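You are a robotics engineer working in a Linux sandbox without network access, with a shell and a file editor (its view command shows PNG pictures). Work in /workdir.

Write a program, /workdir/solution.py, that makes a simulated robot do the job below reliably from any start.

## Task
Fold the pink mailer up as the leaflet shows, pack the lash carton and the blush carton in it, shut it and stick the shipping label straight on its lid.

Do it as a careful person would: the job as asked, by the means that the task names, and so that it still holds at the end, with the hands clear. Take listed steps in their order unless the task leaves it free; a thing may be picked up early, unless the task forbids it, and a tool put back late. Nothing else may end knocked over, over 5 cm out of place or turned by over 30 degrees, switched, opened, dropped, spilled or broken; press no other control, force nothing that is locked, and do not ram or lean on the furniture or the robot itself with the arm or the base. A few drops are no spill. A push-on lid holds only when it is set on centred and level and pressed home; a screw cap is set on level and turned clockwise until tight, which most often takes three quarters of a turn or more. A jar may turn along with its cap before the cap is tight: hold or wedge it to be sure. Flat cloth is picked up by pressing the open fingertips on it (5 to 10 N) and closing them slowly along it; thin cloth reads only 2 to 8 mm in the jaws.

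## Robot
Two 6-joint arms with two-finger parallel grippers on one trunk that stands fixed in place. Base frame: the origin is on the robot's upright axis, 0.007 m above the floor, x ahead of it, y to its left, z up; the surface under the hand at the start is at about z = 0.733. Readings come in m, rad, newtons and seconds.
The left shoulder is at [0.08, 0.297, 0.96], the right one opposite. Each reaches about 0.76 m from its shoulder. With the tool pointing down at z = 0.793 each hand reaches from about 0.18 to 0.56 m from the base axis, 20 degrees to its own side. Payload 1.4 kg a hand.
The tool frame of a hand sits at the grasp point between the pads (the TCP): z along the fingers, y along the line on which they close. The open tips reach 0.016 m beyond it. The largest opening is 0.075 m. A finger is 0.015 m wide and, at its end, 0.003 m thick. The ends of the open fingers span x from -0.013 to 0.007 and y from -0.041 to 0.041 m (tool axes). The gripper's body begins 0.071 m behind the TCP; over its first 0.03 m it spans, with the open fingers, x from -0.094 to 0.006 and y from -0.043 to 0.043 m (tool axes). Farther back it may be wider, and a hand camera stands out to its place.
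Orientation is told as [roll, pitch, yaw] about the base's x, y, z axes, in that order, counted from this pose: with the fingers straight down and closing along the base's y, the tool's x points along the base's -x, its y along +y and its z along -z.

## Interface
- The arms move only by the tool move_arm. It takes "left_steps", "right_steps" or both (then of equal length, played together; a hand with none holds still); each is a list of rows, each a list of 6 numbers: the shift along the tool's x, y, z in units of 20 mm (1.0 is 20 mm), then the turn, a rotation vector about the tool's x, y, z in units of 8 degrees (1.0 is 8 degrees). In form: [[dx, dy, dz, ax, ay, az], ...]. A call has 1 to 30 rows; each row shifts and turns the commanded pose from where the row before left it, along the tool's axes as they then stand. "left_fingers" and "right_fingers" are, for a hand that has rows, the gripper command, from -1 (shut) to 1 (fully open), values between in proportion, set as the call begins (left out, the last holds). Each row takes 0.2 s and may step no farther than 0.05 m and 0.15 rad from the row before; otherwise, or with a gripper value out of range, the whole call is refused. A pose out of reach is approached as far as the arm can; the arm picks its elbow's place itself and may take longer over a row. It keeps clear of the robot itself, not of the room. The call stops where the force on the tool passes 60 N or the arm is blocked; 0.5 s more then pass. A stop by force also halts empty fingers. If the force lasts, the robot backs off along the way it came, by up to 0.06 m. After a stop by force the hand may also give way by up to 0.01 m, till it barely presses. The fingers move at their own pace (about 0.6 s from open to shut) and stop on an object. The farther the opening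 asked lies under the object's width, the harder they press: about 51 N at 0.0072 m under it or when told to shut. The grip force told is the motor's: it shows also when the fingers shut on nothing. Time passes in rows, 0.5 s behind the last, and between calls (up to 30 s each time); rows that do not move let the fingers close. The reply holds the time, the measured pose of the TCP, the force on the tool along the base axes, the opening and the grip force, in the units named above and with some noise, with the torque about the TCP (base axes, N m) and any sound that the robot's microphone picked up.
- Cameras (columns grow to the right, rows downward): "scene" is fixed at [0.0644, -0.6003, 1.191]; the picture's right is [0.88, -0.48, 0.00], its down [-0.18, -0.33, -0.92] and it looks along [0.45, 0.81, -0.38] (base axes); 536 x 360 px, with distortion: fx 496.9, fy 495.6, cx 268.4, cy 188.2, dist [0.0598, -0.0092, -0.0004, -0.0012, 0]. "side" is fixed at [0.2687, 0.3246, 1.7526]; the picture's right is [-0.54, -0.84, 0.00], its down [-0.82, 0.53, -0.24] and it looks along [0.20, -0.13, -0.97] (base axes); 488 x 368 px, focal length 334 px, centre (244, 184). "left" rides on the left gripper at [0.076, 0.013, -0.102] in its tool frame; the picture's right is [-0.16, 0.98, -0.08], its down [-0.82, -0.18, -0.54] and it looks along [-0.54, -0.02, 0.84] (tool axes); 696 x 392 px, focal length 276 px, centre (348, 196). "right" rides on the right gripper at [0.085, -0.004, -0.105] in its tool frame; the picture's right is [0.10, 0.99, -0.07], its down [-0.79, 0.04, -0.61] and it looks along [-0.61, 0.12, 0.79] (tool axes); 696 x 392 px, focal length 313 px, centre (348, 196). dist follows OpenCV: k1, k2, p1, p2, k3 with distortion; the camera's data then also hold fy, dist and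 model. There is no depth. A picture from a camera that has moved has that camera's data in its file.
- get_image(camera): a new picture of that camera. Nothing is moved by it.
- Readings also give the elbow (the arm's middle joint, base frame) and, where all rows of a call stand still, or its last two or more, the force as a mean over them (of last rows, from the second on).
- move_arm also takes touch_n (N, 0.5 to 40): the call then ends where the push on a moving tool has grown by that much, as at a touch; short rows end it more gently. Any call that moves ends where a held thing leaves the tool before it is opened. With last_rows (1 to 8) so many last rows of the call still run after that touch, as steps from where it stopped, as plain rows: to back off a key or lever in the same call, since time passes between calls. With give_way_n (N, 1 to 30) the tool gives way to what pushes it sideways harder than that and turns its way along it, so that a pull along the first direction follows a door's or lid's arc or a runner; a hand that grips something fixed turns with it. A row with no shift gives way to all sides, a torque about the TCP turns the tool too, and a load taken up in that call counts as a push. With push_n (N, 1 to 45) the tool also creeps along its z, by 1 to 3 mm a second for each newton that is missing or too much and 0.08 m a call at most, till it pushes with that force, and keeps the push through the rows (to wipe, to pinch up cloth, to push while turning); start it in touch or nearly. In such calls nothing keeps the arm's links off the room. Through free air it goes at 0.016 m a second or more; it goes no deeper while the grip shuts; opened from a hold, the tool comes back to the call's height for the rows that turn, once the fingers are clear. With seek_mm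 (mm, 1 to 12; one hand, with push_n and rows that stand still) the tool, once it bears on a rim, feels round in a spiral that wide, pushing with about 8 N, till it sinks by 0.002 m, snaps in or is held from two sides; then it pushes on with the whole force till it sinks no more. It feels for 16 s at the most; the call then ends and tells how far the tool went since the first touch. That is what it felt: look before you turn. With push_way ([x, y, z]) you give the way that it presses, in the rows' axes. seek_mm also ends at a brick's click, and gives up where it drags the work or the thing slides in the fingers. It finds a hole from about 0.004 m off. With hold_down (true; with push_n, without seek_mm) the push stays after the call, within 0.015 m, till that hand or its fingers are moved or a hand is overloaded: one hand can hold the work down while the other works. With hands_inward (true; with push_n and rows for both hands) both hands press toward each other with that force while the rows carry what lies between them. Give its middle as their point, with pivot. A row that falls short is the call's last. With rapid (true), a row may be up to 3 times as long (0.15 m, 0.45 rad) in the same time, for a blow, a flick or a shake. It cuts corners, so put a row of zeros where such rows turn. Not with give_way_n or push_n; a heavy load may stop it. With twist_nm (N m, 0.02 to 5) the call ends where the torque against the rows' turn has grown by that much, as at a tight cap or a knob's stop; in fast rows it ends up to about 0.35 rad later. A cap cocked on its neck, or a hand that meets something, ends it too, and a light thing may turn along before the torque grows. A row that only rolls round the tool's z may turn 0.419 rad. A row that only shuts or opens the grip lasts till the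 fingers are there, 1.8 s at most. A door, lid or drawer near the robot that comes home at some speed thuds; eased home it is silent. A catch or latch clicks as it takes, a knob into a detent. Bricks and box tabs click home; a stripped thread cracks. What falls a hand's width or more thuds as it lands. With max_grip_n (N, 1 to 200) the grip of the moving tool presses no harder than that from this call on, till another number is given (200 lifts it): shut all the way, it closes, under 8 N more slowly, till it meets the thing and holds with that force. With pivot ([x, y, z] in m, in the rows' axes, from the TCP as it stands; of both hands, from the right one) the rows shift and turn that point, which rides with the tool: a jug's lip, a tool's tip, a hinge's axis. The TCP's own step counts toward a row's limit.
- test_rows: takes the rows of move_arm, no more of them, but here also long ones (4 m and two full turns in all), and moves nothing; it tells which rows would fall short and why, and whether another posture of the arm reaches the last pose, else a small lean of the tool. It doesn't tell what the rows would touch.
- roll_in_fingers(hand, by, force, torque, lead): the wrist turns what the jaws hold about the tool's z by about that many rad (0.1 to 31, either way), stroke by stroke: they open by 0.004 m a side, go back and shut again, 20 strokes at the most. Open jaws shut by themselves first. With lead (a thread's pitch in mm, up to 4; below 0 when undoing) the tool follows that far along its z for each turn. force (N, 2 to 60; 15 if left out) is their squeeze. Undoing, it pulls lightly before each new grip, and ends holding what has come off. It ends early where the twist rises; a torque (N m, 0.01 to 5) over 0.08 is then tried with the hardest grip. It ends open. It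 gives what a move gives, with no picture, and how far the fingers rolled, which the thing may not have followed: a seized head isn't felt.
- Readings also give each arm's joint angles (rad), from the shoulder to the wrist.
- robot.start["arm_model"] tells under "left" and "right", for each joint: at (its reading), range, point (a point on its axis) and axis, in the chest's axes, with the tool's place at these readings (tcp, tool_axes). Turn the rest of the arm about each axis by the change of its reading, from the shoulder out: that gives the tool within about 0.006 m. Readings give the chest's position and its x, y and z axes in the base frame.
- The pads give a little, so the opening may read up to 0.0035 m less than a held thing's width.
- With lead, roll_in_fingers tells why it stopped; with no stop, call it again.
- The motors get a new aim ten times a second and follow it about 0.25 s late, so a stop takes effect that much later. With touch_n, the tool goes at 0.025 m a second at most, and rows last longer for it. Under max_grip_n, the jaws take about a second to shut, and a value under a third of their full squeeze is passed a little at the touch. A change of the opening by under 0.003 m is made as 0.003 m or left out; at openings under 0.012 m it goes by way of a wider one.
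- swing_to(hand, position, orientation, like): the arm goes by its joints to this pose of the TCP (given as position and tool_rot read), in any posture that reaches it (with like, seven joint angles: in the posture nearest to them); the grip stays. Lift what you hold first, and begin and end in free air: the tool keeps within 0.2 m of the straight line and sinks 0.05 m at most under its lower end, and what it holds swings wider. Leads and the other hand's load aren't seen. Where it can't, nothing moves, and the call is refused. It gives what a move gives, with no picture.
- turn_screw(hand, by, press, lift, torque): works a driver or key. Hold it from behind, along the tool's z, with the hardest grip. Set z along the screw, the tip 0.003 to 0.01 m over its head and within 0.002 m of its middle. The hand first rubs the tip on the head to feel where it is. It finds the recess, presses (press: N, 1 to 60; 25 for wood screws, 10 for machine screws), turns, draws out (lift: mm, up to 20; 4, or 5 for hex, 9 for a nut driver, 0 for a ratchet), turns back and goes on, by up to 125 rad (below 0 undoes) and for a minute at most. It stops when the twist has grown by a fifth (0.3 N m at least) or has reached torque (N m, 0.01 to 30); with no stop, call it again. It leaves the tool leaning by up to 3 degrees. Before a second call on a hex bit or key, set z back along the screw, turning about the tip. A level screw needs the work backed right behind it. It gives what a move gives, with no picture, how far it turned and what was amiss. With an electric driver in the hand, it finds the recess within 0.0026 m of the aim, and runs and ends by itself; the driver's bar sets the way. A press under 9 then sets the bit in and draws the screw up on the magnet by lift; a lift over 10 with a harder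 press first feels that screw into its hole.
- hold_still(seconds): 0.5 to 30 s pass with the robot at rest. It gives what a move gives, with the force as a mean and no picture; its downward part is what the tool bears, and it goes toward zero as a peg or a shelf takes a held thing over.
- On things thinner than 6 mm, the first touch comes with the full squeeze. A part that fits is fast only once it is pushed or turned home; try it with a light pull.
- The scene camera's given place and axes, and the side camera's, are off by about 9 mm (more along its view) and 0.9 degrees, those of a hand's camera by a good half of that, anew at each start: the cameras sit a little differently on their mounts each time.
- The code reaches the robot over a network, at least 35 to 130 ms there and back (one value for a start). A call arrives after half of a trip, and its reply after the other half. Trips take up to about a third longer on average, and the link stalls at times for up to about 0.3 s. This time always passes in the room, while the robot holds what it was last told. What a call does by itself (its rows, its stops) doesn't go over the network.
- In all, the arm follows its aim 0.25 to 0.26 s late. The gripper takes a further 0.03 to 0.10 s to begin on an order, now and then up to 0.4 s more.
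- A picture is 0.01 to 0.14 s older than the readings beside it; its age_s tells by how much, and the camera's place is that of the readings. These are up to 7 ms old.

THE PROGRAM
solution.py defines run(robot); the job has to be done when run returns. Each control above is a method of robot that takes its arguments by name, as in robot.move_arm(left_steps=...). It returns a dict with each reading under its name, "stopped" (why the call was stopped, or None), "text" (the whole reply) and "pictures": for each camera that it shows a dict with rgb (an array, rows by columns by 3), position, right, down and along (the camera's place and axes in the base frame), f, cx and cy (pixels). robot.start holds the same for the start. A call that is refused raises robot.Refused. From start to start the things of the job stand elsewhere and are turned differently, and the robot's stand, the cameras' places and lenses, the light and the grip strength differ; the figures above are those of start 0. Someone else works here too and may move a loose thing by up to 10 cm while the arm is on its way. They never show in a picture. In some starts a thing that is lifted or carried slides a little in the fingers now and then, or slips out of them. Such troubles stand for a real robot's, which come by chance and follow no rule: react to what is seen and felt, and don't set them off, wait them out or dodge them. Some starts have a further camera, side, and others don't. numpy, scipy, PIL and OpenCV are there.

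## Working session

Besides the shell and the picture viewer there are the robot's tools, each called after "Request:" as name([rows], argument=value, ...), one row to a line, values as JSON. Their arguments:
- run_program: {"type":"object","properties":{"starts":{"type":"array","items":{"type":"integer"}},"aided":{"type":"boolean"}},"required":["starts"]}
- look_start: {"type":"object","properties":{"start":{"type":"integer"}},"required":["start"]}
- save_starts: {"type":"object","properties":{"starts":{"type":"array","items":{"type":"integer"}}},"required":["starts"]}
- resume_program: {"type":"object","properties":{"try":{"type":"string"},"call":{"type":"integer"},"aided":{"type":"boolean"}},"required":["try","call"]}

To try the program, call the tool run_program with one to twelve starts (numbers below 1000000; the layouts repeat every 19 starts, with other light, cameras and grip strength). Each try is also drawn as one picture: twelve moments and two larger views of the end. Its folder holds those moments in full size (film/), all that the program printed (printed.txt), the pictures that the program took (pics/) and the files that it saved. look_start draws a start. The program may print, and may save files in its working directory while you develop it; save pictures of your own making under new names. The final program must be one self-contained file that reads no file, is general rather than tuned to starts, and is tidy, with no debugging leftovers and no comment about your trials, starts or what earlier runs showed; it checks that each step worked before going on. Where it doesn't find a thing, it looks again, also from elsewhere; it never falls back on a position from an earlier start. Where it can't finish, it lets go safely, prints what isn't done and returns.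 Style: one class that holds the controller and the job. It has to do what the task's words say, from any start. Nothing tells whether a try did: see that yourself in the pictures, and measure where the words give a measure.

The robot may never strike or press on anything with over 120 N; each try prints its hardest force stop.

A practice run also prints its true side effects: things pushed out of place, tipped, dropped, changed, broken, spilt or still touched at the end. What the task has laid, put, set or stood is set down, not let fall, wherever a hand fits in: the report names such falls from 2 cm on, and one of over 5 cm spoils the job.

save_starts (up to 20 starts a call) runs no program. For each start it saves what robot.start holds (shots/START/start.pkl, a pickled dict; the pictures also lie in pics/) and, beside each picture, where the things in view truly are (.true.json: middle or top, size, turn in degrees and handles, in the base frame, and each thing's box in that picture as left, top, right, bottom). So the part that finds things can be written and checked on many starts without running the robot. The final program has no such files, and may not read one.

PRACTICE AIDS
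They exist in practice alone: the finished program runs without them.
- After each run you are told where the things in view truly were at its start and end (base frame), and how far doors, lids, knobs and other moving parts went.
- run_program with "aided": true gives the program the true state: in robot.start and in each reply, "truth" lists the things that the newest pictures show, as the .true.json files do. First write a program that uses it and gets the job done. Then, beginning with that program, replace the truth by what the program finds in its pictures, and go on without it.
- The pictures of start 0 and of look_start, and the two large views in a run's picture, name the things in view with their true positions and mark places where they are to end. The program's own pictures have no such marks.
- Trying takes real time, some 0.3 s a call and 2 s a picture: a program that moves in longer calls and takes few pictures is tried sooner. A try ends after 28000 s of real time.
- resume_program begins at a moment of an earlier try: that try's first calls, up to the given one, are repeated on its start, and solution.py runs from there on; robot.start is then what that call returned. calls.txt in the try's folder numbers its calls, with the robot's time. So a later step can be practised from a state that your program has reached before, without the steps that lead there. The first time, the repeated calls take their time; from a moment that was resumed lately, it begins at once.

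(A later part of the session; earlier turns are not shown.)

```bash
cd /workdir && cat src/h_job.py && cat dev/e30.py && cat b.sh build.sh
```

```text
    # ---------------------------------------------------------------- the job, stage by stage

    def survey(self):
        self.look_round(self.calibrate())
        self.find_label()
        self.plan_places(); dprint({k: v[:2, 3].round().tolist() for k, v in self.places.items()}, self.corner[:2, 3])

    def lay_out(self):
        self.clear_room()
        self.locate(SIDE)
        self.bring_blank()

    def raise_walls(self):
        angles = self.angles
        if max(angles["front"], angles["back"]) < 12:
            self.bring_blank()
            self.bend_back_wall(self.places["walls"])
            self.locate(["left"], {"back": 22, "left back ear": 22})
            require(angles["back"] >= 12, "the back wall stayed flat")
        if angles["front"] < 20:
            self.raise_front_wall()
        else:
            self.take_front_wall("right", partial(self.on_front_wall, "right", max(40, angles["front"])))
        self.crease_front_wall()
        self.raise_back_wall()
        self.leave_front_wall("right")
        self.locate(SIDE, {"front": 61, "back": 90, "lid": -32, "left back ear": -41, "right back ear": -41, "left front ear": 16})
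        require(angles["front"] > 40 and angles["back"] > 70, "a wall sprang back too far")

    def build_side(self, hand):
        angles, outer, inner = self.angles, hand + " outer", hand + " inner"
        self.hold_front_wall(OTHER[hand], self.places[hand])
        self.locate([hand])
        self.heard = []
        if angles[outer] < 75:
            for wall in ("back", "front") * 3:
                if angles[f"{hand} {wall} ear"] < 50:
                    self.fold_ear(hand, wall)
                    self.locate([hand], {f"{hand} {wall} ear": 85})
            require(min(angles[hand + " back ear"], angles[hand + " front ear"]) >= 50, "an ear sprang back too far")
            if angles[outer] < 28:
                if not self.rolled:
                    self.right_back_wall(hand)
                self.lift_side(hand)
                self.locate([hand], {outer: 44})
                require(angles[outer] >= 28, "the outer wall stayed down")
            self.roll_side(hand)
            self.lock_side(hand)
        for tries in range(3):
            self.locate([hand], {outer: 90, inner: 86})
            require(angles[outer] >= 75, "the inner wall did not lock")
            self.press_ridge(hand)
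            if self.clicked() or tries == 2:
                break
            self.lock_side(hand, above=True)
        self.leave_front_wall(OTHER[hand])
        self.locate(SIDE, {outer: 90, inner: 90})
        require(angles[outer] >= 75, "the side came open again")
        loose = set(self.loose_creases()) | {hand + " top"}
        self.rolled.add(hand)
        angles.update(dict.fromkeys(loose - set(self.loose_creases()), 90))

    def pack(self):
        self.move(right=[self.near("right", (-260, -80, 150), slant(20, 25), slant(90, -120))])
        shifts = dict.fromkeys(CARTONS, 0)
        for _ in range(12):
            juts = self.look_into_tray()
            name = next((name for name in CARTONS if juts.get(name, np.inf) > 5 + 1.5 * shifts[name]), None)
            if name is None:
                return self.locate(SIDE)
            if name in juts:
                self.shift_carton(name)
                shifts[name] += 1
            else:
                self.bring_carton(name)
        raise RuntimeError("a carton is not in its place in the tray")

    def bend_flaps(self, hand):
        """Folds the lid's wing on a hand's side; the right hand then creases the tuck flap too."""
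        angles, wing = self.angles, hand + " wing"
        self.hold_front_wall(OTHER[hand], self.places["lid"] if hand == "left" else None)
        self.locate([hand])
        if angles[wing] < 70:
            if angles[wing] < 40 or angles["lid"] < -12:
                self.turn_wing(hand)
            self.fold_wing(hand)
            self.locate([hand], {wing: 93})
            require(angles[wing] >= 70, "the wing sprang back too far")
        if hand == "right":
            self.fold_tuck(hand)
        self.leave_front_wall(OTHER[hand])
        self.locate(SIDE, {"lid": 0, "tuck": 44} if hand == "right" else ())
        require(hand == "left" or angles["tuck"] > 25, "the tuck flap sprang back too far")

    def shut(self):
        if self.angles["lid"] < 25:
            self.shut_lid("right")
            self.angles["tuck"] = 90
            self.locate(SIDE, {"lid": 90})
        if 68 < self.angles["lid"] <= 86:
            self.move(speed=100, left=[self.on_top(0, -35, *step) for step in ((60,), (0,), (0, 12), (0, 12), (0, 12), (0,), (60,))])
            self.locate(SIDE, {"lid": 90})
        require(self.angles["lid"] > 84, "the lid is not home")

    def stick_label(self):
        if not self.label_on_lid():
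            self.lay_label(*self.take_label())
            require(self.label_on_lid(), "the label does not lie straight on the lid")

    def label_on_lid(self):
        views = self.look_from(left=self.on_top(25, 0, 70))
        label = self.trace_label(views, self.box @ pose((0, 0, LID_TOP)), hidden=-99); cartons(self); dprint('on lid', label is not None and ((invert(self.box) @ label)[:2, 3], wrap(yaw_of(label) - yaw_of(self.box)) / DEG))
        self.move(speed=220, left=[self.stand_by("left")])
        return label is not None and abs(wrap(yaw_of(label) - yaw_of(self.box))) < 8 * DEG

    def back_off(self):
        """Puts back what a hand carries, lets go of the mailer and takes both hands clear."""
        for hand in sorted(SIDE, key=lambda name: -self.load[name][0, 2]):
            with suppress(RuntimeError):
                if hand in self.way_back:
                    self.move(speed=100, **{hand: self.rise(hand, 90) + self.way_back.pop(hand)})
            with suppress(RuntimeError):
                here = self.tip(hand)
                self.move(fingers={hand: min(75, self.opening(hand) + 30)}, **{hand: [(here, SLACK)] * 3})
                self.move(**{hand: [(here @ pose((0, 0, -45)), SLACK)]})
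            with suppress(RuntimeError):
                self.move(**{hand: self.rise(hand)})
            with suppress(RuntimeError):
                self.move(**{hand: [self.stand_by(hand)]})

    def stages(self):
        return {"finding the things": self.survey,
                "laying the blank out": self.lay_out,
                "raising the front and back walls": self.raise_walls,
                "folding the right side": partial(self.build_side, "right"),
                "folding the left side": partial(self.build_side, "left"),
                "packing the cartons": self.pack,
                "folding the left wing": partial(self.bend_flaps, "left"),
                "folding the right wing and the tuck flap": partial(self.bend_flaps, "right"),
                "shutting the lid": self.shut,
                "sticking the label on": self.stick_label}

    def attempt(self, name, stage):
        """Does a stage; after a trouble it backs off, sees how things stand and tries again. Tells whether it worked."""
        for tries in range(4):
            try:
                if tries and self.places:
                    self.locate(SIDE, self.angles)
                stage()
                return True
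            except (RuntimeError, self.robot.Refused) as trouble:
                print(f"Trouble while {name}: {trouble}."); troubled(self)
                self.back_off()
        return False

    def work(self):
        stages = self.stages()
        for index, (name, stage) in enumerate(stages.items()):
            if not self.attempt(name, stage):
                print("Not done: " + ", ".join(list(stages)[index:]) + ".")
                return
        print("The mailer is folded, packed, shut and labelled.")
CORNER={1:(257,559,4),2:(385,634,-12),3:(213,540,9),6:(375,487,-11),8:(197,513,14),12:(463,549,-15),17:(404,635,-11),18:(397,494,-10)}
def fake(j):
    rng=np.random.default_rng(int(j.robot.opt.get('seed',0))); nz=O('noise',0)
    def fc(self,n):
        F=true_pose(self,n+' carton'); F[2,3]=self.table; self.look_from(left=self.pointing('left',F[:3,3],95)); self.cartons[n]=F,np.array(self.robot.T[n+' carton']['size'][:2])*1e3; return self.cartons[n]
    def mc(self,view,n,about):
        F=true_pose(self,n+' carton'); F[2,3]=about[2,3]; return F,self.cartons[n][1]
    def fm(self,views,names,widely=False):
        self.look('scene'); self.box=gauge(self)@true_box(self.robot.T)@level_pose(*rng.normal(0,1.7*nz,2),0,rng.normal(0,1.3*nz)*DEG); self.box[2,3]=self.table; A=true_angles(self.robot.T)
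        if max(abs(A[k]-self.angles[k]) for k in self.loose_creases() if k not in names or k=='tuck')>40: names=self.loose_creases()
        self.angles.update({k:A[k]+rng.normal(0,3*nz) for k in names})
        for h in SIDE:
            if h+' inner' in names: self.angles[h+' top']=self.angles[h+' inner']=(A[h+' top']+A[h+' inner'])/2
        return 0.
    M=MailerJob; M.find_carton=fc; M.measure_carton=mc; M.fit_mailer=fm; M.evidence=lambda s,v:v; M.find_label=lambda s:s.look_from(right=s.pointing('right',s.label[:3,3],80))
    j.colours={}
    if j.corner is None:
        j.label=true_pose(j,'shipping label'); j.middle=np.clip(j.box[1,3],-100,100); x,y,a=CORNER.get(int(j.robot.opt.get('n',9)),(200,680,0)); j.corner=level_pose(x,y,j.table,a*DEG)
        for n in CARTONS: F=true_pose(j,n+' carton'); F[2,3]=j.table; j.cartons[n]=F,np.array(j.robot.T[n+' carton']['size'][:2])*1e3
        j.plan_places()
TAGS='cal placed walls rside lside packed wing1 tuck shut label'.split()
def experiment(j,tag):
    if j.robot.rep: fake(j); tag=tag or 'cal'
    todo=list(zip(TAGS,j.stages().items()))[:9 if j.robot.rep else 10]
    for t,(name,f) in todo[TAGS.index(tag)+1 if tag else 0:][:int(j.robot.opt.get('k',K))]:
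        if not j.attempt(name,f): return dprint('FAILED',t)
        if 'pink mailer' in j.robot.T: gauge(j)
        keep(j,t)
    dprint('DONE',t)
LOWB=[]
#!/bin/bash
# b.sh K : dev build that runs K steps
cd /workdir; K=$1 ./build.sh dev/e30.py
#!/bin/bash
# build.sh exp.py : dev build ; build.sh : final
cd /workdir
if [ -n "$1" ]; then cat src/[a-y]_*.py dev/devlib.py $@ > solution.py; echo "K=${K:-99}" >> solution.py; cat src/[a-y]_*.py dev/devlib.py > lib.py; else cat src/*.py > solution.py; fi
python3 -m py_compile solution.py
```

```bash
cd /workdir && cat src/b_core.py && cat dev/devlib.py
```

```text
class MailerJob:
    """The controller of both arms and the job that they do."""

    def __init__(self, robot):
        self.robot = robot
        self.reading = robot.start
        self.aim = {hand: self.read_tool(hand) for hand in SIDE}
        self.errors = {hand: np.zeros(12) for hand in SIDE}
        self.trim = {hand: np.zeros(6) for hand in SIDE}
        self.goal = {hand: (self.aim[hand] @ pose(TIP), SLACK) for hand in SIDE}
        self.load = {hand: SLACK for hand in SIDE}
        pictures = robot.start["pictures"]
        self.mount = {hand: invert(self.aim[hand]) @ camera_pose(pictures[hand]) for hand in SIDE}
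        self.fixed_eye = {name: camera_pose(pictures[name]) for name in pictures if name not in SIDE}
        self.table = 740.0
        self.middle = 0.0
        self.box = self.held = pose((400, 0, self.table))
        self.label = self.corner = None
        self.cartons, self.places, self.way_back = {}, {}, {}
        self.rolled, self.adrift = set(), set()
        self.angles = dict.fromkeys(PANELS, 0.0)
        self.heard = []
        self.colours, self.unhidden = {}, {}

    # ---------------------------------------------------------------- readings

    def read_tool(self, hand):
        rot = Rotation.from_euler("xyz", self.reading[hand + "_tool_rot"]).as_matrix() @ DOWN
        return pose(1000 * np.asarray(self.reading[hand + "_position"]), rot)

    def read_joints(self, hand):
        return arm_joints(hand, self.read_tool(hand))[0]

    def tool(self, hand):
        joints = self.read_joints(hand)
        if self.goal[hand][1].any():
            joints -= GIVE * (arm_joints(hand, self.aim[hand])[0] - self.trim[hand] - joints)
        return true_tool(hand, joints, self.errors[hand])

    def tip(self, hand):
        """The pose of the point midway between the fingertips."""
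        return self.tool(hand) @ pose(TIP)

    def opening(self, hand):
        return 1000 * self.reading[hand + "_gripper_width"]

    def force(self, hand):
        return np.asarray(self.reading[hand + "_wrist_force"], float)

    def look(self, camera):
        view = dict(self.robot.get_image(camera=camera)["pictures"][camera], name=camera)
        if camera in SIDE:
            view.update(joints=self.read_joints(camera), eye=self.tool(camera) @ self.mount[camera])
        else:
            view.update(eye=self.fixed_eye[camera])
        return view

    # ---------------------------------------------------------------- motion

    def motor_joints(self, hand, tip):
        """The joint readings at which the fingertips truly have this pose."""
        wanted = tip @ pose(-TIP)
        target = arm_joints(hand, wanted)[0]
        joints = target
        for _ in range(2):
            joints = joints + target - arm_joints(hand, true_tool(hand, joints, self.errors[hand]))[0]
        return joints

    def command(self, hand, tip, push):
        """The tool pose to ask for, so that the soft arm has its fingertips at tip while they push with push."""
        possible = within_reach(hand, tip, self.read_joints(hand))
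        gap = invert(tip) @ possible
        if np.linalg.norm(gap[:3, 3]) > 10 or np.linalg.norm(to_rotvec(gap[:3, :3])) > 0.5:
            raise RuntimeError(f"the {hand} hand can't reach {tip[:3, 3].round()}")
        bent(self, hand, gap)
        joints = self.motor_joints(hand, possible)
        frames = arm_frames(hand, joints)
        strain = joint_torques(frames, tip[:3, 3], *push) * (1 + GIVE) / STIFFNESS
        lead = np.linalg.norm((arm_frames(hand, joints + strain)[6] - frames[6])[:3, 3])
        joints += self.trim[hand] + strain * MOST_LEAD / max(lead, MOST_LEAD)
        frames = arm_frames(hand, np.clip(joints, LOW + 0.04, HIGH - 0.04))
        return pose((max(0, -body_gap(frames)), 0, 0)) @ frames[6]

    def braced(self, hand, tip, push):
        """The path point at which a hand that holds the mailer down meets the other hand's sideways push."""
        here, force = self.goal[hand][0], -0.8 * push[0] * [1, 1, 0]
        twist = np.cross((tip - here)[:3, 3], force) * [0, 0, self.opening(hand) > 1]
        return here, self.load[hand] + [force, twist]

    def move(self, fingers=None, speed=150, squeeze=None, **paths):
        """Takes the hands together through lists of (fingertip pose, push), at most at speed in mm/s.

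        A hand that has no list and holds the mailer down pushes back against the other.
        """
        self.load.update({hand: path[-1][1] for hand, path in paths.items()})
        for hand in set(SIDE) - set(paths):
            if self.load[hand][0, 2] < 0.1 - HOLD and self.goal[hand][0][2, 3] < self.table + 60:
                paths[hand] = [self.braced(hand, *point) for point in paths[OTHER[hand]]]
        stops = {hand: [] for hand in paths}
        for index in range(max(map(len, paths.values()))):
            goals = {hand: path[min(index, len(path) - 1)] for hand, path in paths.items()}
            count = 1
            for hand, (tip, push) in goals.items():
                step = invert(self.goal[hand][0]) @ tip
                count = max(count, np.linalg.norm(step[:3, 3]) / (0.2 * speed),
                            np.linalg.norm(to_rotvec(step[:3, :3])) / 0.125,
                            np.linalg.norm(push[0] - self.goal[hand][1][0]) / 6)
            count = int(np.ceil(count))
            for hand, (tip, push) in goals.items():
                start, load = self.goal[hand]
                stops[hand] += [self.command(hand, on_the_way(hand, start, tip, i / count), load + (push - load) * i / count)
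                                for i in range(1, count + 1)]
                self.goal[hand] = (tip, push)
        options = {hand + "_fingers": width / 37.5 - 1 for hand, width in (fingers or {}).items()}
        self.send(stops, options if squeeze is None else dict(options, max_grip_n=squeeze))

    def send(self, stops, options):
        """Turns commanded tool poses into rows and plays them; a call that ends as the jaws' load gives way goes on."""
        rows, served = {hand: [] for hand in stops}, []
        for index, aims in enumerate(zip(*stops.values())):
            steps = [invert(self.aim[hand]) @ aim for hand, aim in zip(stops, aims)]
            count = int(max(max(np.linalg.norm(s[:3, 3]) / 48, np.linalg.norm(to_rotvec(s[:3, :3])) / 0.147)
                            for s in steps)) + 1
            served += [index] * count
            for hand, aim, step in zip(stops, aims, steps):
                spin = to_rotvec(step[:3, :3]) / count
                rows[hand] += [np.r_[from_rotvec(-i * spin) @ step[:3, 3] / count / 20, spin / (8 * DEG)].tolist()
                               for i in range(count)]
                self.aim[hand] = aim
        for first in range(0, len(served), 30):
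            self.note(self.robot.move_arm(**{h + "_steps": r[first:first + 30] for h, r in rows.items()}, **options))
            why = self.reading["stopped"] or ("out of reach" if "out of reach" in self.reading["text"] else None)
            if why:
                self.aim.update({hand: self.read_tool(hand) for hand in stops})
                self.adrift |= set(stops)
                slip = re.search(r"row (\d+).*left the tool", why)
                if slip:
                    index = served[first + int(slip[1]) - 1]
                    return self.send({hand: aims[index:] for hand, aims in stops.items()}, options)
                for hand in stops:
                    self.goal[hand], self.trim[hand], self.load[hand] = (self.tip(hand), SLACK), np.zeros(6), SLACK
                raise RuntimeError(f"a move fell short ({why})")

    def anchor(self, hand):
        """In free air, brings the arm's own command back in step with the aim; a stop leaves them apart."""
        place, rot = self.aim[hand][:3, 3] / 1000, Rotation.from_matrix(self.aim[hand][:3, :3] @ DOWN).as_euler("xyz")
        with suppress(self.robot.Refused):
            self.note(self.robot.swing_to(hand=hand, position=place.tolist(), orientation=rot.tolist(),
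                                          like=list(self.reading[hand + "_joint angles"])))
            self.adrift.remove(hand)

    def note(self, reply):
        self.reading = reply
        self.heard += [line for line in reply["text"].splitlines() if "click" in line or "thud" in line]

    def clicked(self):
        return any("click" in sound for sound in self.heard)

    def settle(self, *hands, within=1.0):
        """In free air, corrects the commands for what friction and weight keep the hands from their goals."""
        for _ in range(3):
            off = [h for h in hands if np.linalg.norm(self.tip(h)[:3, 3] - self.goal[h][0][:3, 3]) > within]
            if not off:
                break
            for hand in off:
                miss = self.motor_joints(hand, self.goal[hand][0]) - self.read_joints(hand)
                self.trim[hand] = np.clip(self.trim[hand] + 0.8 * miss, -0.04, 0.04)
            self.move(**{hand: [self.goal[hand]] for hand in off})


# ======================= development only =======================
import pickle, time, os, sys, traceback
np.set_printoptions(precision=1,suppress=True,linewidth=220)
_f=None; _p=print
def dprint(*a,**k):
    global _f
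    if not os.path.basename(os.getcwd())[:3].isdigit(): return _p(*a,**k)
    if _f is None: _f=open('out.txt','w')
    _p(*a,**k,file=_f,flush=True)
class Rec:
    def __init__(s,robot):
        s.rep=None; s.opt={}; s.r=robot; s.start=robot.start; s.Refused=robot.Refused; s.log=[('start',{},robot.start,None)]; s.job=None; s.n=0; s.T={}; s.upd(robot.start)
    def upd(s,r):
        s.fresh={t['name']:t for t in r.get('truth') or []}; s.T.update(s.fresh)
    def __getattr__(s,name):
        def f(**k):
            r=getattr(s.r,name)(**k); s.n+=1; s.upd(r); q=dict(r); q['n']=s.n
            if q.get('pictures') and not s.rep: q['pictures']={c:{**p,'rgb':cv2.imencode('.png',p['rgb'])[1]} for c,p in q['pictures'].items()}
            s.log.append((name,k,q,pickle.dumps({a:getattr(s.job,a,None) for a in('aim','goal','box','angles','trim','load','held','rolled','cartons','label','way_back','adrift')}) if s.job else None))
            e=[l for l in r['text'].split('\n') if l and not l.startswith(('left_','right_','chest','time','taken','stops so')) and 'joints allow' not in l]
            if e and name!='test_rows': dprint('   !',s.n,r.get('time'),e)
            return r
        return f
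    def save(s): pickle.dump(s.log,open('log.pkl','wb'))
TRUE_NAME={k:'pink mailer '+{'front':'front wall','back':'back wall','tuck':'tuck flap'}.get(k,k).replace('outer','outer wall').replace('inner','inner wall').replace('top','wall top').replace('wing','lid wing') for k in PANELS if k!='floor'}
def true_angles(T): return {k:T[n]['now'] for k,n in TRUE_NAME.items() if n in T}
BENT={}
def bent(j,h,g):
    a=np.linalg.norm(to_rotvec(g[:3,:3]))/DEG
    if a>2: BENT[h[0]]=max(BENT.get(h[0],0),round(a))
def snap(j,*a,**k):
    if j.robot.rep: j.robot.rep.snap(*a,**k)
def short(n): return ''.join(w[0] for w in n.split()[2:])
def true_box(T):
    m=T['pink mailer']; y=m['yaw']*DEG
    for n in('outer wall',):
        a,b=T.get('pink mailer right '+n),T.get('pink mailer left '+n)
        if a and b and 'pivot' in a: d=np.array(a['pivot'])-b['pivot']; y=np.arctan2(d[1],d[0])
    return level_pose(*(np.array(m['centre'])*1e3-[0,0,1.35]),y)
def status(j,tag='',*hands):
    R=j.robot; s=f'[{R.n} {j.reading["time"]}] {tag}'
    for h in hands: s+=f' {h[0]}{(j.box[:3,:3].T@(j.tip(h)-j.goal[h][0])[:3,3]).round()+0} F{(j.box[:3,:3].T@j.force(h)).round()} w{j.opening(h):.1f}'
    if 'pink mailer' in R.fresh and j.box is not None:
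        d=invert(j.box)@getattr(j,'gauge',BASE)@true_box(R.fresh); s+=f' box{d[:3,3].round()} {yaw_of(d)/DEG:.0f}'+(f' tilt{R.fresh["pink mailer"]["tilt"]}' if R.fresh["pink mailer"]["tilt"] else '')
    s+=' '+' '.join(f"{short(n)}={t['now']:.0f}" for n,t in sorted(R.fresh.items()) if 'now' in t and abs(t['now'])>2.5)
    if BENT: s+=f' BENT{BENT}'; BENT.clear()
    if R.rep: s+=' | '+' '.join(f'{k}:{f:.0f}'.replace(' ','_') for k,f in R.rep.touch.items() if f>.3); R.rep.touch={}
    dprint(s.replace('.  ',' ').replace('. ',' ').replace('.]',']').replace('  ',' '))
def keep(j,tag):
    d={k:v for k,v in j.__dict__.items() if k not in('robot',)}; d['reading']={k:v for k,v in d['reading'].items() if k!='pictures'}
    if j.robot.rep: return j.robot.opt.get('nokeep') or pickle.dump((j.robot.rep.state(),d),open(f'/workdir/st/{tag}.pkl','wb'))
    pickle.dump((j.robot.n,tag,d),open(f'state_{j.robot.n}_{tag}.pkl','wb')); dprint('== state',j.robot.n,tag)
def make_job(robot):
    """fresh job, or the kept state that matches a resumed moment"""
    import glob
    R=Rec(robot)
    if robot.start.get('time',1)==0: j=MailerJob(R); R.job=j; return j,None
    st=robot.start; late=st['text'].startswith('taken')
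    if late: st=robot.hold_still(seconds=.5)
    for f in sorted(glob.glob('/workdir/runs/*/state_*.pkl'),reverse=True):
        n,tag,d=pickle.load(open(f,'rb')); r=d['reading']
        if f.split('/')[-2].split('_')[1]==os.getcwd().split('_')[-1] and abs(r['time']-st['time'])<.25+3*late and all(np.abs(np.array(r[k])-st[k]).max()<.003 for k in('left_position','right_position')):
            j=MailerJob.__new__(MailerJob); j.__dict__.update(d); upgrade(j); j.robot=R; j.reading=st; R.job=j; R.n=n; dprint('resumed',f); return j,tag
    raise Exception('no state '+str({k:v for k,v in st.items() if k in ('time','left_position','right_position')}))
def rpy(r,p,y): return Rotation.from_euler('xyz',[r,p,y],degrees=True).as_matrix()@DOWN
def run(robot):
    j,tag=make_job(robot)
    try: experiment(j,tag)
    except Exception: dprint(' <'.join(f'{f.name}:{f.lineno}' for f in traceback.extract_tb(sys.exc_info()[2])[:0:-1]),repr(sys.exc_info()[1])[:150])
    finally: j.robot.save()
def replay(run):
    """job (from the run's or its parent's kept state) and its views"""
    import glob
    L=pickle.load(open(run+'/log.pkl','rb')); fs=sorted(glob.glob(run+'/state_*.pkl'),key=lambda f:int(f.split('state_')[1].split('_')[0]))
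    first=open(run+'/out.txt').readline()
    if first.startswith('resumed'): fs=[first.split()[1]]
    j=MailerJob.__new__(MailerJob); j.__dict__.update(pickle.load(open(fs[0],'rb'))[2]); V=[]; T={}
    for name,k,r,st in L:
        if 'left_position' in r: j.reading=r
        if st: j.__dict__.update(pickle.loads(st))
        fresh={t['name']:t for t in r.get('truth') or []}; T={**T,**fresh}
        if name=='get_image':
            c=k['camera']; v=dict(r['pictures'][c],name=c,n=r['n'],T=T,fresh=fresh,reading=j.reading,box=j.box,angles=getattr(j,'angles',None)); v['rgb']=cv2.imdecode(v['rgb'],1)
            if c in SIDE: v.update(joints=j.read_joints(c),eye=j.tool(c)@j.mount[c])
            else: v['eye']=j.fixed_eye[c]
            V.append(v)
    return j,V,L
def dirn(lean,az): return np.array([np.sin(lean*DEG)*np.cos(az*DEG),np.sin(lean*DEG)*np.sin(az*DEG),-np.cos(lean*DEG)])
def upgrade(j):
    j.__dict__.setdefault('adrift',set()); j.__dict__.setdefault('held',j.box)
    if not hasattr(j,'load'): j.load={h:SLACK for h in SIDE}; j.goal={h:(g[0],SLACK) for h,g in j.goal.items()}
def contacts(j):
    import mujoco
    r=j.robot.rep; f=np.zeros(6); o=[]
    for i in range(r.d.ncon):
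        mujoco.mj_contactForce(r.m,r.d,i,f); a,b=sorted(r.gn[x] for x in r.d.contact.geom[i])
        if f[0]>.2 and (a[1]!='.' or 1): o.append(f'{a}/{b}{carry(invert(j.box),r.d.contact.pos[i]*1e3).round()}{j.box[:3,:3].T@r.d.contact.frame[i].reshape(3,3).T@f[:3]}')
    dprint('      ',*o)
OPT={}
def O(k,v): return OPT.get(k,v)
def moments(j):
    r=j.robot.rep; d=r.d; m=r.m
    dprint({k:(round(d.qfrc_passive[m.jnt_dofadr[r.j[i]]],2),round(d.qpos[r.q[i]]/DEG),round(r.peak[i]/DEG)) for i,k in enumerate(r.names) if k in('back','lid','front','left wing')})
    for i,h in enumerate(SIDE): dprint(h,j.read_joints(h)/DEG,np.round(d.actuator_force[8*i:8*i+6]*10),j.trim[h]/DEG)
def gauge(j):
    if not hasattr(j,'gauge'): j.gauge=j.box@invert(true_box(j.robot.T))
    return j.gauge
def seen(j,doubt,names):
    R=j.robot; nm=lambda k:''.join(w[0] for w in k.split())
    if 'pink mailer' not in R.T: return dprint(f'[{R.n} {j.reading["time"]}] seen {100*doubt:.0f}% {j.box[:2,3].round()} {yaw_of(j.box)/DEG+90:.0f}',*[f'{nm(k)}={j.angles[k]:.0f}' for k in names])
    A=true_angles(R.T); gauge(j); R.fresh=R.T
    status(j,f'seen {100*doubt:.0f}% '+' '.join(f'{nm(k)}{j.angles[k]-A.get(k,0):+.0f}' for k in names if abs(j.angles[k]-A.get(k,0))>3.5))
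def troubled(j):
    dprint('TROUBLE',' <'.join(f'{f.name}:{f.lineno}' for f in traceback.extract_tb(sys.exc_info()[2])[:0:-1] if f.name not in('require','send','move')),str(sys.exc_info()[1])[:150])
    j.robot.fails=j.robot.__dict__.get('fails',0)+1
    if j.robot.fails>=O('fails',5): raise Exception('too many')
def true_pose(j,n):
    t=j.robot.T[n]; return gauge(j)@level_pose(*np.array(t['centre'])*1e3,t['yaw']*DEG)
def cartons(j,rel=True):
    if 'pink mailer' not in j.robot.T: return
    for n in('lash carton','blush carton','shipping label'):
        F=(invert(gauge(j)@true_box(j.robot.T)) if rel else BASE)@true_pose(j,n); dprint('   ',n.split()[0],F[:3,3].round(),round(yaw_of(F)/DEG),j.robot.T[n]['tilt'],end='')
    dprint()
```

```bash
cd /workdir && cat src/e_fold.py
```

```text
    # ---------------------------------------------------------------- path points on the mailer

    def near(self, hand, place, along, camera=(0, -1, 0), push=(0, 0, 0), pad=(0, 0, 0), on=BASE, at=None):
        """A path point in the mailer's frame, given for the left hand and mirrored for the right.

        pad leads from place to the middle of the jaws; on is a panel's frame that carries it all along.
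        """
        mirror = np.diag([SIDE[hand], 1, 1])
        flip = mirror @ on[:3, :3]
        rot = aimed(flip @ along, flip @ camera)
        shift = rot[:, 1] * np.sign(rot[:, 1] @ flip @ pad) * np.linalg.norm(pad)
        return spot(self.box, mirror @ carry(on, place) + shift, rot, mirror @ push, None if at is None else mirror @ at)

    def panel(self, name, **angles):
        """A panel's frame in the mailer's, with some creases at other angles; wing stands for the left wing."""
        return folded({**self.angles, **angles, "left wing": angles.get("wing", 0)})[name]

    def place_of(self, hand):
        """Where a hand's fingertips are in the mailer's frame, mirrored for the right hand."""
        return carry(invert(self.box), self.tip(hand)[:3, 3]) * [SIDE[hand], 1, 1]

    def lag(self, hand):
        """How far a hand's fingertips are from their goal, along the base's axes."""
        return (self.tip(hand) - self.goal[hand][0])[:3, 3]

    def shifted(self, hand, by):
        """The path point, without a push, that lies by so much (mailer's axes, mirrored) from the hand's goal."""
        return pose(self.box[:3, :3] @ (np.array([SIDE[hand], 1, 1]) * by)) @ self.goal[hand][0], SLACK

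    def rise(self, hand, height=110):
        """Path points that take the load off a hand and raise it clear of the walls."""
        return [self.shifted(hand, (0, 0, 0)), self.shifted(hand, (0, -10, max(0, height - self.place_of(hand)[2])))]

    def on_floor(self, z, press=0):
        return self.near("right", (0, 26, z), slant(32, 2), slant(90, -192), (0, 0, -press))

    def hold_floor(self):
        """Presses the mailer's floor on the table with the right hand's shut fingers."""
        self.move(fingers={"right": 0}, speed=200, right=[self.on_floor(z) for z in (60, 10, 4)] + [self.on_floor(4, 25)]); status(self, "hold", "right")

    def let_go(self, hand, back, width=30):
        """Takes the load off a hand, opens it to width and draws it back."""
        if self.load[hand].any():
            self.move(**{hand: [self.shifted(hand, (0, 0, 0))]})
        self.move(fingers={hand: width}, **{hand: [self.shifted(hand, by) for by in ((0, 0, 0), (0, 0, 0), back)]})

    def grip(self, hand, force=200):
        """Shuts the jaws where they are; gives the width of what they hold."""
        for _ in range(3):
            self.move(fingers={hand: 0}, squeeze=force, **{hand: [self.goal[hand]] * (2 if force > 50 else 4)})
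            if self.reading[hand + "_finger_force"] > 1.2:
                break
        return self.opening(hand)

    def grip_card(self, hand, name):
        require(1 < self.grip(hand) < 12, f"the {hand} hand missed the {name}")

    # ---------------------------------------------------------------- folding the tray

    def by_edge(self, hand, crease, y, pitch=0.0):
        """Gives a function for path points on arcs about the crease of a side panel that lies flat."""
        def arc(radius, angle, lean, inward=0, lift=0, pad=0, z=0):
            c, s = np.cos(angle * DEG), np.sin(angle * DEG)
            return self.near(hand, (crease - radius * c, y, z + radius * s), slant(lean, 0) + [0, pitch, 0], pad=(pad, 0, 0),
                             push=(inward * c + lift * s, 0, lift * c - inward * s))
        return arc

    def prise(self, hand, arc, length, push, top=46):
        """Bends a flat side panel up by its cut edge, so that it stays ajar."""
        self.move(fingers={hand: 0}, speed=200, **{hand: [arc(length + 8, 0, 3, z=z) for z in (60, 8)]})
        path = [arc(length + 8, 0, 3, 0, -4)] * 2 + [arc(length + 4, 0, 3, 3, -4), arc(length, 0, 3, push + 0.5, -4), arc(length, 0, 3, push, -1)]
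        path += [arc(length, a, 3 - 0.4 * a, push, 1.6 * min(1, a / 13)) for a in np.array([0, 0.1, 0.25, 0.5, 0.75, 1]) * top]
        self.move(speed=100, **{hand: path})
        status(self, "V", hand)
        self.move(fingers={hand: 0}, **{hand: [arc(length + 2, top - 6, -10), arc(length + 20, top - 16, 5)]})

    def pinch(self, hand, arc, length, depth=26):
        """Gets a finger under a panel that is ajar and pinches it."""
        self.move(fingers={hand: 30}, **{hand: [arc(length + 20, 16, 35, pad=15), arc(length + 12, 0, 48, pad=15, z=10)]})
        status(self, "before", hand)
        self.move(speed=60, **{hand: [arc(length - 10, 0, 48, 1, 0, 15, z=9)]})
        status(self, "in", hand)
        self.move(speed=80, **{hand: [arc(length - 14, 28, 48, 2, 1, 15), arc(length - depth, 42, 48, 1, 1, 15)]})
        status(self, "under", hand)
        self.move(fingers={hand: 0}, squeeze=200, speed=40, **{hand: [arc(length - depth, 42, 48)]})
        status(self, "grip", hand)
        return self.opening(hand) > 1

    def on_front_wall(self, hand, angle, push=(0, 0, 0), back=0, lift=0, x=-45, lean=30, draw=1 / 3, at=None):
        """The path point at which a hand has the front wall between its jaws."""
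        along = slant(90, 90 - lean)
        return self.near(hand, (x, -82.5, CARD / 2) - back * along, along, (-1, 0, 0), push,
                         on=pose((0, -lift * draw, lift)) @ folded({"front": angle})["front"], at=at)

    def on_wing(self, wall, lid=0, push=(0, 0, 0), depth=0, lift=0, tilt=0, dip=30, rake=11, gap=0, at=None):
        """The path point at which the left hand has the lid's wing between its jaws, the floor tilted about its front edge."""
        frame = pose((0, -56.5 - lift / 3, lift), turn(0, tilt * DEG)) @ pose((0, 56.5, 0))
        frame = frame @ folded({"back": wall - tilt, "lid": lid})["lid"]
        along = turn(1, rake * DEG) @ slant(90, -dip)
        return self.near("left", (-96, 184, CARD / 2) + depth * along, along, (0, -1, 0), push, (0, 0, gap / 2), frame, at)

    def take_ear(self, wall, pitch):
        """Pinches a wall's left ear; gives a function for path points that swing the wall."""
        way = PANELS[wall][1][1]
        for push in (5.8, 7, 8, 7):
            self.prise("left", self.by_edge("left", -95, 82 * way), 52, push)
            if self.pinch("left", self.by_edge("left", -95, 90 * way, pitch), 52):
                break
            self.let_go("left", (-40, 0, 50))
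            self.locate(["left"], {f"left {wall} ear": 0})
        else:
            raise RuntimeError(f"the {wall} wall's ear could not be pinched")
        grasp = invert(self.box) @ self.tip("left")

        def point(angle, push=(0, 0, 0), back=0):
            tip = folded({wall: angle})[wall] @ grasp @ pose((0, 0, -back))
            return spot(self.box, tip[:3, 3], tip[:3, :3], push)
        return point

    def bend_back_wall(self, target):
        """Bends the back wall up a little by its left ear, and draws the blank by that ear to a pose."""
        self.hold_floor()
        ear = self.take_ear("back", -0.2)
        self.move(left=[ear(15, (0, -0.5, 2)), ear(35, (0, -1, 1.5)), ear(58, (0, -1, 1)), ear(58, (0, 0, -3))]); status(self, 58, "left"); snap(self, "l")
        self.move(left=[ear(30, (0, 0, -1))])
        self.move(speed=200, right=[self.on_floor(4), self.on_floor(60)]); status(self, "free", "left")
        self.box = target
        self.move(speed=120, left=[ear(30)], right=[self.on_floor(60)])
        trim = self.trim["left"]
        self.settle("left", within=3); status(self, "drawn", "left")
        self.hold_floor()
        self.trim["left"] = trim
        self.move(fingers={"left": 26}, left=[ear(30, back=back) for back in (0, 0, 0, 50)]); status(self, "off", "left")

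    def raise_front_wall(self):
        """Pulls the front wall up by its left ear and takes it over with the right hand."""
        if not self.load["right"].any():
            self.hold_floor()
        ear = self.take_ear("front", 0.45)
        self.move(left=[ear(15, (0, 0.5, 2)), ear(32, (0, 1, 1.5)), ear(52, (0, 1, 1)), ear(52, (0, 0, -3))]); status(self, 50, "left")
        self.move(fingers={"right": 34}, speed=200, right=self.rise("right", 80) + [self.on_front_wall("right", 56, back=66)]); status(self, "over", "left")
        self.move(speed=100, right=[self.on_front_wall("right", 50, back=55), self.on_front_wall("right", 50)]); snap(self, "f")
        self.grip_card("right", "front wall"); status(self, "pinch", "right")
        self.move(fingers={"left": 26}, left=[ear(50, back=back) for back in (0, 0, 0, 50)]); status(self, "off", "left")

    def take_front_wall(self, hand, point):
        """Pinches the front wall once it stands up; point gives the hand's path points for how far back it is."""
        self.move(fingers={hand: 42}, speed=200, **{hand: [self.aside(hand), point(back=66)]})
        self.move(**{hand: [point()]})
        self.grip_card(hand, "front wall"); status(self, "grip", hand)

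    def crease_front_wall(self):
        """Bends the front wall well beyond upright with the right hand, so that it stays up."""
        wall = lambda angle, press=0: self.on_front_wall("right", angle, (0, 0, -press), at=(-30, -15, 0))
        self.move(right=[wall(70, 6)] + [wall(130, 6)] * 4, left=[self.shifted("left", (-30, 0, 20))]); status(self, "bent", "right"); snap(self, "r t")
        self.move(right=[wall(90, 2), wall(64)])

    def raise_back_wall(self):
        """Swings the blank up by a wing of its lid, pinches that wing and creases the back wall between both hands."""
        wall = lambda *a, **k: self.on_front_wall("right", *a, **k)
        low = lambda x, y, z: self.near("left", (x, y, z), slant(53, 5), pad=(0, 0, 36))
        swing = [(46, 5, 8, 36, -4, 27, 24, 0), (50, 10, 22, 55, 10, 22, 6, 0), (54, 15, 37, 74, 22, 15, 6, 15), (56, 15, 48, 90, 30, 11, 6, 15)]
        self.box = self.box @ pose((0, -30, 0))
        way = [low(-190, 170, 70), low(-175, 185, 14), low(-96, 190, 14)]
        if self.angles["back"] > 38:
            way, swing = [self.on_wing(self.angles["back"], self.angles["lid"], depth=depth, dip=10, rake=22) for depth in (-70, 0)], []
        self.move(fingers={"left": 72}, speed=200, right=[wall(46)], left=[self.shifted("left", (-20, 0, 40))] + way[:-1]); status(self, "by", "left")
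        self.move(speed=100, left=way[-1:]); status(self, "in", "left")
        for front, lift, tilt, angle, dip, rake, gap, away in swing:
            self.box, pull = self.box @ pose((0, away, 0)), 1.3 * slant(180 + angle, 90)
            self.move(fingers={"left": gap + 3}, left=[self.on_wing(angle, 0, pull, 0, lift, tilt, dip, rake, gap)],
                      right=[wall(front, 0.3 * pull, lift=lift)]); status(self, "swung", "left", "right")
        self.grip_card("left", "lid's wing"); status(self, "lid", "left", "right")
        depth = self.place_of("left")[0] + 96 + self.place_of("right")[0] + 45

        def bend(*steps):
            paths = {"left": [], "right": []}
            for front, lift, tilt, angle, lid, pull, press in steps:
                push = np.array([0, -pull, -press])
                at = (-25, 20, 70 + lift + 1.5 * tilt) if lift else carry(folded({"back": angle})["back"], (-70, 112, 0))
                paths["left"].append(self.on_wing(angle, lid, push, depth, lift, tilt, at=at))
                paths["right"].append(wall(front, -push, lift=lift, at=at) if lift else wall(front, (0, pull, -3), at=(-70, -56.5, 0)))
            self.move(**paths); status(self, f"bend {steps[-1][3:]}", "left", "right"); snap(self, "l")

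        bend((62, 25, 30, 96, 0, 4.5, 2.5), (66, 38, 10, 104, 0, 5.5, 3.5), (60, 48, -14, 126, -4, 10, 6))
        bend((60, 12, 0, 140, -14, 11, 7))
        bend((60, 0, 0, 142, -22, 8, 13), (62, 0, 0, 142, -42, 4, 18))
        bend((62, 0, 0, 148, -50, 2, 28))
        for _ in range(7):
            height = self.lag("left")[2]
            self.note(self.robot.hold_still(seconds=7)); status(self, "held", "left", "right")
            if height - 1.5 < self.lag("left")[2] < -10:
                break
        bend((62, 0, 0, 135, -45, 0, 7), (62, 0, 0, 100, -26, 0.5, 0))
        self.move(fingers={"left": 40}, left=[self.on_wing(94, -24, depth=depth - out) for out in (0, 0, 60)]); status(self, "off", "left")

    def holding(self, hand, angle, press=0, lift=0, back=0):
        """The path point at which a hand holds the mailer by its front wall."""
        x, lean, short = (-32, 44, 24) if hand in self.rolled else (-40, 40, 6)
        tip, push = self.on_front_wall(hand, angle, (0, 0, -press), back + short, lift, x, lean, 0, (-25, -48, 0))
        return self.held @ invert(self.box) @ tip, push

    def upright(self):
        """The angle at which the front wall is held; leaning in, it would be in the way of the first inner wall."""
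        return 89.5 if self.rolled else 86.5

    def hold_front_wall(self, hand, target=None):
        """Pinches the front wall, takes the mailer to a pose and presses it on the table with that wall upright."""
        angle, self.held = self.angles["front"], self.box
        self.take_front_wall(hand, partial(self.holding, hand, angle))
        if target is not None:
            up, self.box, self.held = self.holding(hand, angle - 5, lift=8), target, target
            self.move(**{hand: [up] + [self.holding(hand, angle - 5, lift=8)] * 2})
        self.move(speed=80, **{hand: [self.holding(hand, angle, 2), self.holding(hand, self.upright(), HOLD)]}); status(self, "hold", hand)
        require(self.opening(hand) > 1, "the front wall slipped out of the jaws")
        self.angles["front"] = self.upright()

    def leave_front_wall(self, hand):
        self.let_go(hand, (-30, 0, 55), 34)
        self.move(speed=200, **{hand: [self.aside(hand)]})

    def fold_ear(self, hand, wall):
        way, name = 1 if wall == "back" else -1, f"left {wall} ear"
        keys = ((self.angles[wall], 46, -10, -72), (88, 49, 50, -42), (88, 48, 84, -97), (85, 51, 87, -87)) if way > 0 else (
            (self.angles[wall], 45, 50, -150), (86, 45, 35, -140), (84, 40, 18, -128), (80, 34, 5, -120))

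        def point(angle, pull=0, gap=4, up=0, radius=39):
            tilt, lean, heading, camera = (np.interp(angle, (0, 55, 95, 140), values) for values in zip(*keys))
            frame = folded({wall: tilt, name: angle})[name]
            return self.near(hand, carry(frame, (-95 - radius, way * (76 + 7 * way), -gap)) + [0, 0, up], slant(lean, heading), slant(90, camera), frame[:3, :3] @ [pull / 4, 0, pull])
        start = min(40, self.angles[f"{hand} {wall} ear"])
        self.move(fingers={hand: 0}, speed=200, **{hand: [point(0, 0, 5, 60, 90), point(min(0, start), 0, 19 + 5 * way, 6, 72), point(start, 0, 19 + 5 * way, 4)]}); status(self, "at", hand)
        self.move(speed=100, **{hand: [point(a, 0.6 + a / 50) for a in (15, 35, 55, 75, 95)]}); status(self, 90, hand)
        self.move(speed=100, **{hand: [point(120, 2.8)] + [point(150, 3.2)] * 3}); status(self, 140, hand); snap(self, "t")
        self.move(**{hand: [point(125, 1), point(100, up=8), point(75, up=14), point(60, gap=14, up=16)]}); status(self, "off", hand)
        self.move(**{hand: [self.shifted(hand, (-70, 0, 30))]})

    def on_strip(self, hand, outer, ridge, radius, lean, pull=0, gap=0, z=-3, pitch=0.55):
        frame = folded({"left outer": outer, "left top": ridge / 2, "left inner": ridge / 2})["left inner"]
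        return self.near(hand, carry(frame, (-168 - radius, -12, z)), slant(lean, 0) + [0, pitch, 0], push=frame[:3, :3] @ [0, 0, pull], pad=(-gap / 2, 0, 0))

    def right_back_wall(self, hand):
        """Pulls the back wall upright by the ear that is folded in."""
        ear = carry(folded({"left back ear": self.angles[hand + " back ear"]})["left back ear"], (-128, 88, CARD / 2))

        def point(wall, back=0, *push):
            return self.near(hand, ear - back * along, along, (0, 0, 1), *push, on=self.panel("back", back=wall))

        along, wall = unit((0.1, -1, -0.6)), self.angles["back"]
        self.move(fingers={hand: 34}, speed=200, **{hand: [point(wall, back) for back in (60, 45, 0)]}); status(self, "astride", hand)
        self.grip(hand, 10)
        self.move(**{hand: [point(100, 0, (0, -0.7, -2))] * 3}); status(self, "pulled", hand)
        self.move(fingers={hand: 34}, **{hand: [point(96, back) for back in (0, 0, 60)]})

    def lift_side(self, hand):
        """Takes a side's strip between the jaws while the other hand lifts the mailer, and bends it up at its foot."""
        def point(outer, ridge, lift=0, pull=0, gap=0, back=0):
            frame, along = folded({"left outer": outer, "left top": ridge / 2, "left inner": ridge / 2})["left inner"], unit((1, 0.6, 0))
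            return self.near(hand, (-205, -12, CARD / 2) - back * along, along, push=frame[:3, :3] @ [-pull, 0, lift], pad=(0, 0, gap / 2), on=frame)
        low = lambda x, z: self.near(hand, (x, -12, z), slant(50, 0) + [0, 0.6, 0], pad=(0, 0, 33))
        other = OTHER[hand]
        lifted = partial(self.holding, other, 90 if self.rolled else 44, 0)
        self.move(fingers={hand: 66}, speed=200, **{hand: [low(-255, 80), low(-250, 10)]}); status(self, "by", hand)
        self.move(**{other: [lifted(42)]})
        self.move(**{other: [lifted(42 - np.clip(self.lag(other)[2], -12, 0))]}); status(self, "lifted", other); snap(self, "F")
        self.move(speed=100, **{hand: [low(-200, 10)]}); status(self, "at", hand)
        self.move(speed=80, **{other: [lifted(0), self.holding(other, self.upright(), HOLD)]})
        self.move(fingers={hand: 0}, squeeze=200, **{hand: [point(10, 28, 1, 1, 50), point(16, 24, 2, 1, 20), point(22, 18, 3, 1)]}); status(self, "pinch", hand, other)
        self.move(**{hand: [point(a, r, 3.5, 1.5) for a, r in ((36, 10), (55, 5), (75, 3), (92, 3), (92, 3), (92, 3))]}); status(self, "up", hand, other); snap(self, "f")
        self.move(**{hand: [point(70, 0, 1), point(50, 0)]})
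        self.move(fingers={hand: 30}, **{hand: [point(50, 0, back=back) for back in (0, 0, 45)]}); status(self, "off", hand, other)

    def roll_side(self, hand):
        """Stands a side's outer wall up and bends the strip over the ears, so that it ends between the open jaws."""
        point = partial(self.on_strip, hand)
        outer, ridge = self.angles[f"{hand} outer"], self.angles[f"{hand} top"] + self.angles[f"{hand} inner"]
        if ridge > 75:
            ridge, lean = max(100, ridge), lambda angle: 15 + 0.6 * (90 - angle)
            self.move(fingers={hand: 62}, **{hand: [point(outer, ridge, 38, lean(outer), 0, 62, z) for z in (-60, -20, -3)]}); status(self, "astride", hand)
            self.move(fingers={hand: 48}, speed=60, **{hand: [point(a, ridge, 38, lean(a), 1, 42) for a in np.linspace(outer, 92, 6)]}); status(self, "up", hand)
            return
        self.move(fingers={hand: 0}, **{hand: [point(outer, ridge, 85, 40, z=-22), point(outer, ridge, 33, 46, z=-18)]}); status(self, "under", hand)
        self.move(**{hand: [point(a, ridge + 4, 33, 46 - (a - 55) * 0.75, (a - 45) / 25) for a in (62, 76, 90)]}); status(self, "up", hand); snap(self, "f")
        self.move(fingers={hand: 64}, **{hand: [point(90, ridge + 12, 37, 18, 1.8, g) for g in (10, 37, 64)]}); status(self, "open", hand)
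        self.move(**{hand: [point(90, max(a, ridge + 12), 42, 18, 4, 64) for a in (30, 55)]}); status(self, 55, hand)
        self.move(fingers={hand: 58}, **{hand: [point(90, a, 38, 8, 4, 58) for a in (80, 105)]}); status(self, 105, hand); snap(self, "f")

    def lock_side(self, hand, above=False):
        """Squeezes a side's inner wall against the outer one, rocking to lift its tabs over the floor, and presses them in."""
        def astride(z, gap, press, y=2, pitch=0.7, lean=0):
            return self.near(hand, (-100 + gap / 2, y, z), (lean, pitch, -1), push=(0, 0, -press), at=(-95, -25, 63) if press > 10 else None)

        if above:
            self.move(fingers={hand: 44}, **{hand: [astride(90, 44, 0, -25), astride(40, 44, 0, -12)]})
        for gap, z, press in ((48, 39, 5), (38, 26, 5), (29, 17, 1)):
            self.move(fingers={hand: gap}, squeeze=200, **{hand: [astride(z, gap, press, 12 - gap / 2, 0.8 - gap / 200)]}); status(self, gap, hand)
        rocking = [astride(18, 24 - 14 * share, -1, -2, 0.66, 0.13 * np.sin(np.pi * share)) for share in np.linspace(-0.2, 1.1, 14).clip(0, 1)]
        for squeeze in (24, 36, 200, 200):
            if self.opening(hand) > 13:
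                self.move(fingers={hand: 0}, squeeze=squeeze, **{hand: rocking}); status(self, f"soft {squeeze}", hand)
        if 6 < self.opening(hand) < 13:
            for width, squeeze, press in ((0, 7, 14), (0, 200, 12), (12.5, 7, 16), (12.5, 7, 22)):
                if not self.clicked():
                    self.move(fingers={hand: width}, squeeze=squeeze, **{hand: [astride(12, 10, press)] * 3}); status(self, f"pressed {press}", hand)
        self.move(**{hand: [astride(14, 10, 0)]})
        self.let_go(hand, (0, -20, 90), 40)

    def press_ridge(self, hand):
        """Presses the tabs of a rolled side home."""
        point = lambda z, press=0: self.near(hand, (-89, -8, z), (0.08, 0.45, -1), (-1, 0, 0), (0, 0, -press))
        self.move(fingers={hand: 0}, speed=200, **{hand: [self.aside(hand), point(90), point(74)]})
        for press in (6, 15, 25):
            self.move(**{hand: [point(66, press)] * 2}); status(self, press, hand)
        self.move(speed=200, **{hand: [point(68), point(100), self.aside(hand)]}); status(self, "off")
```

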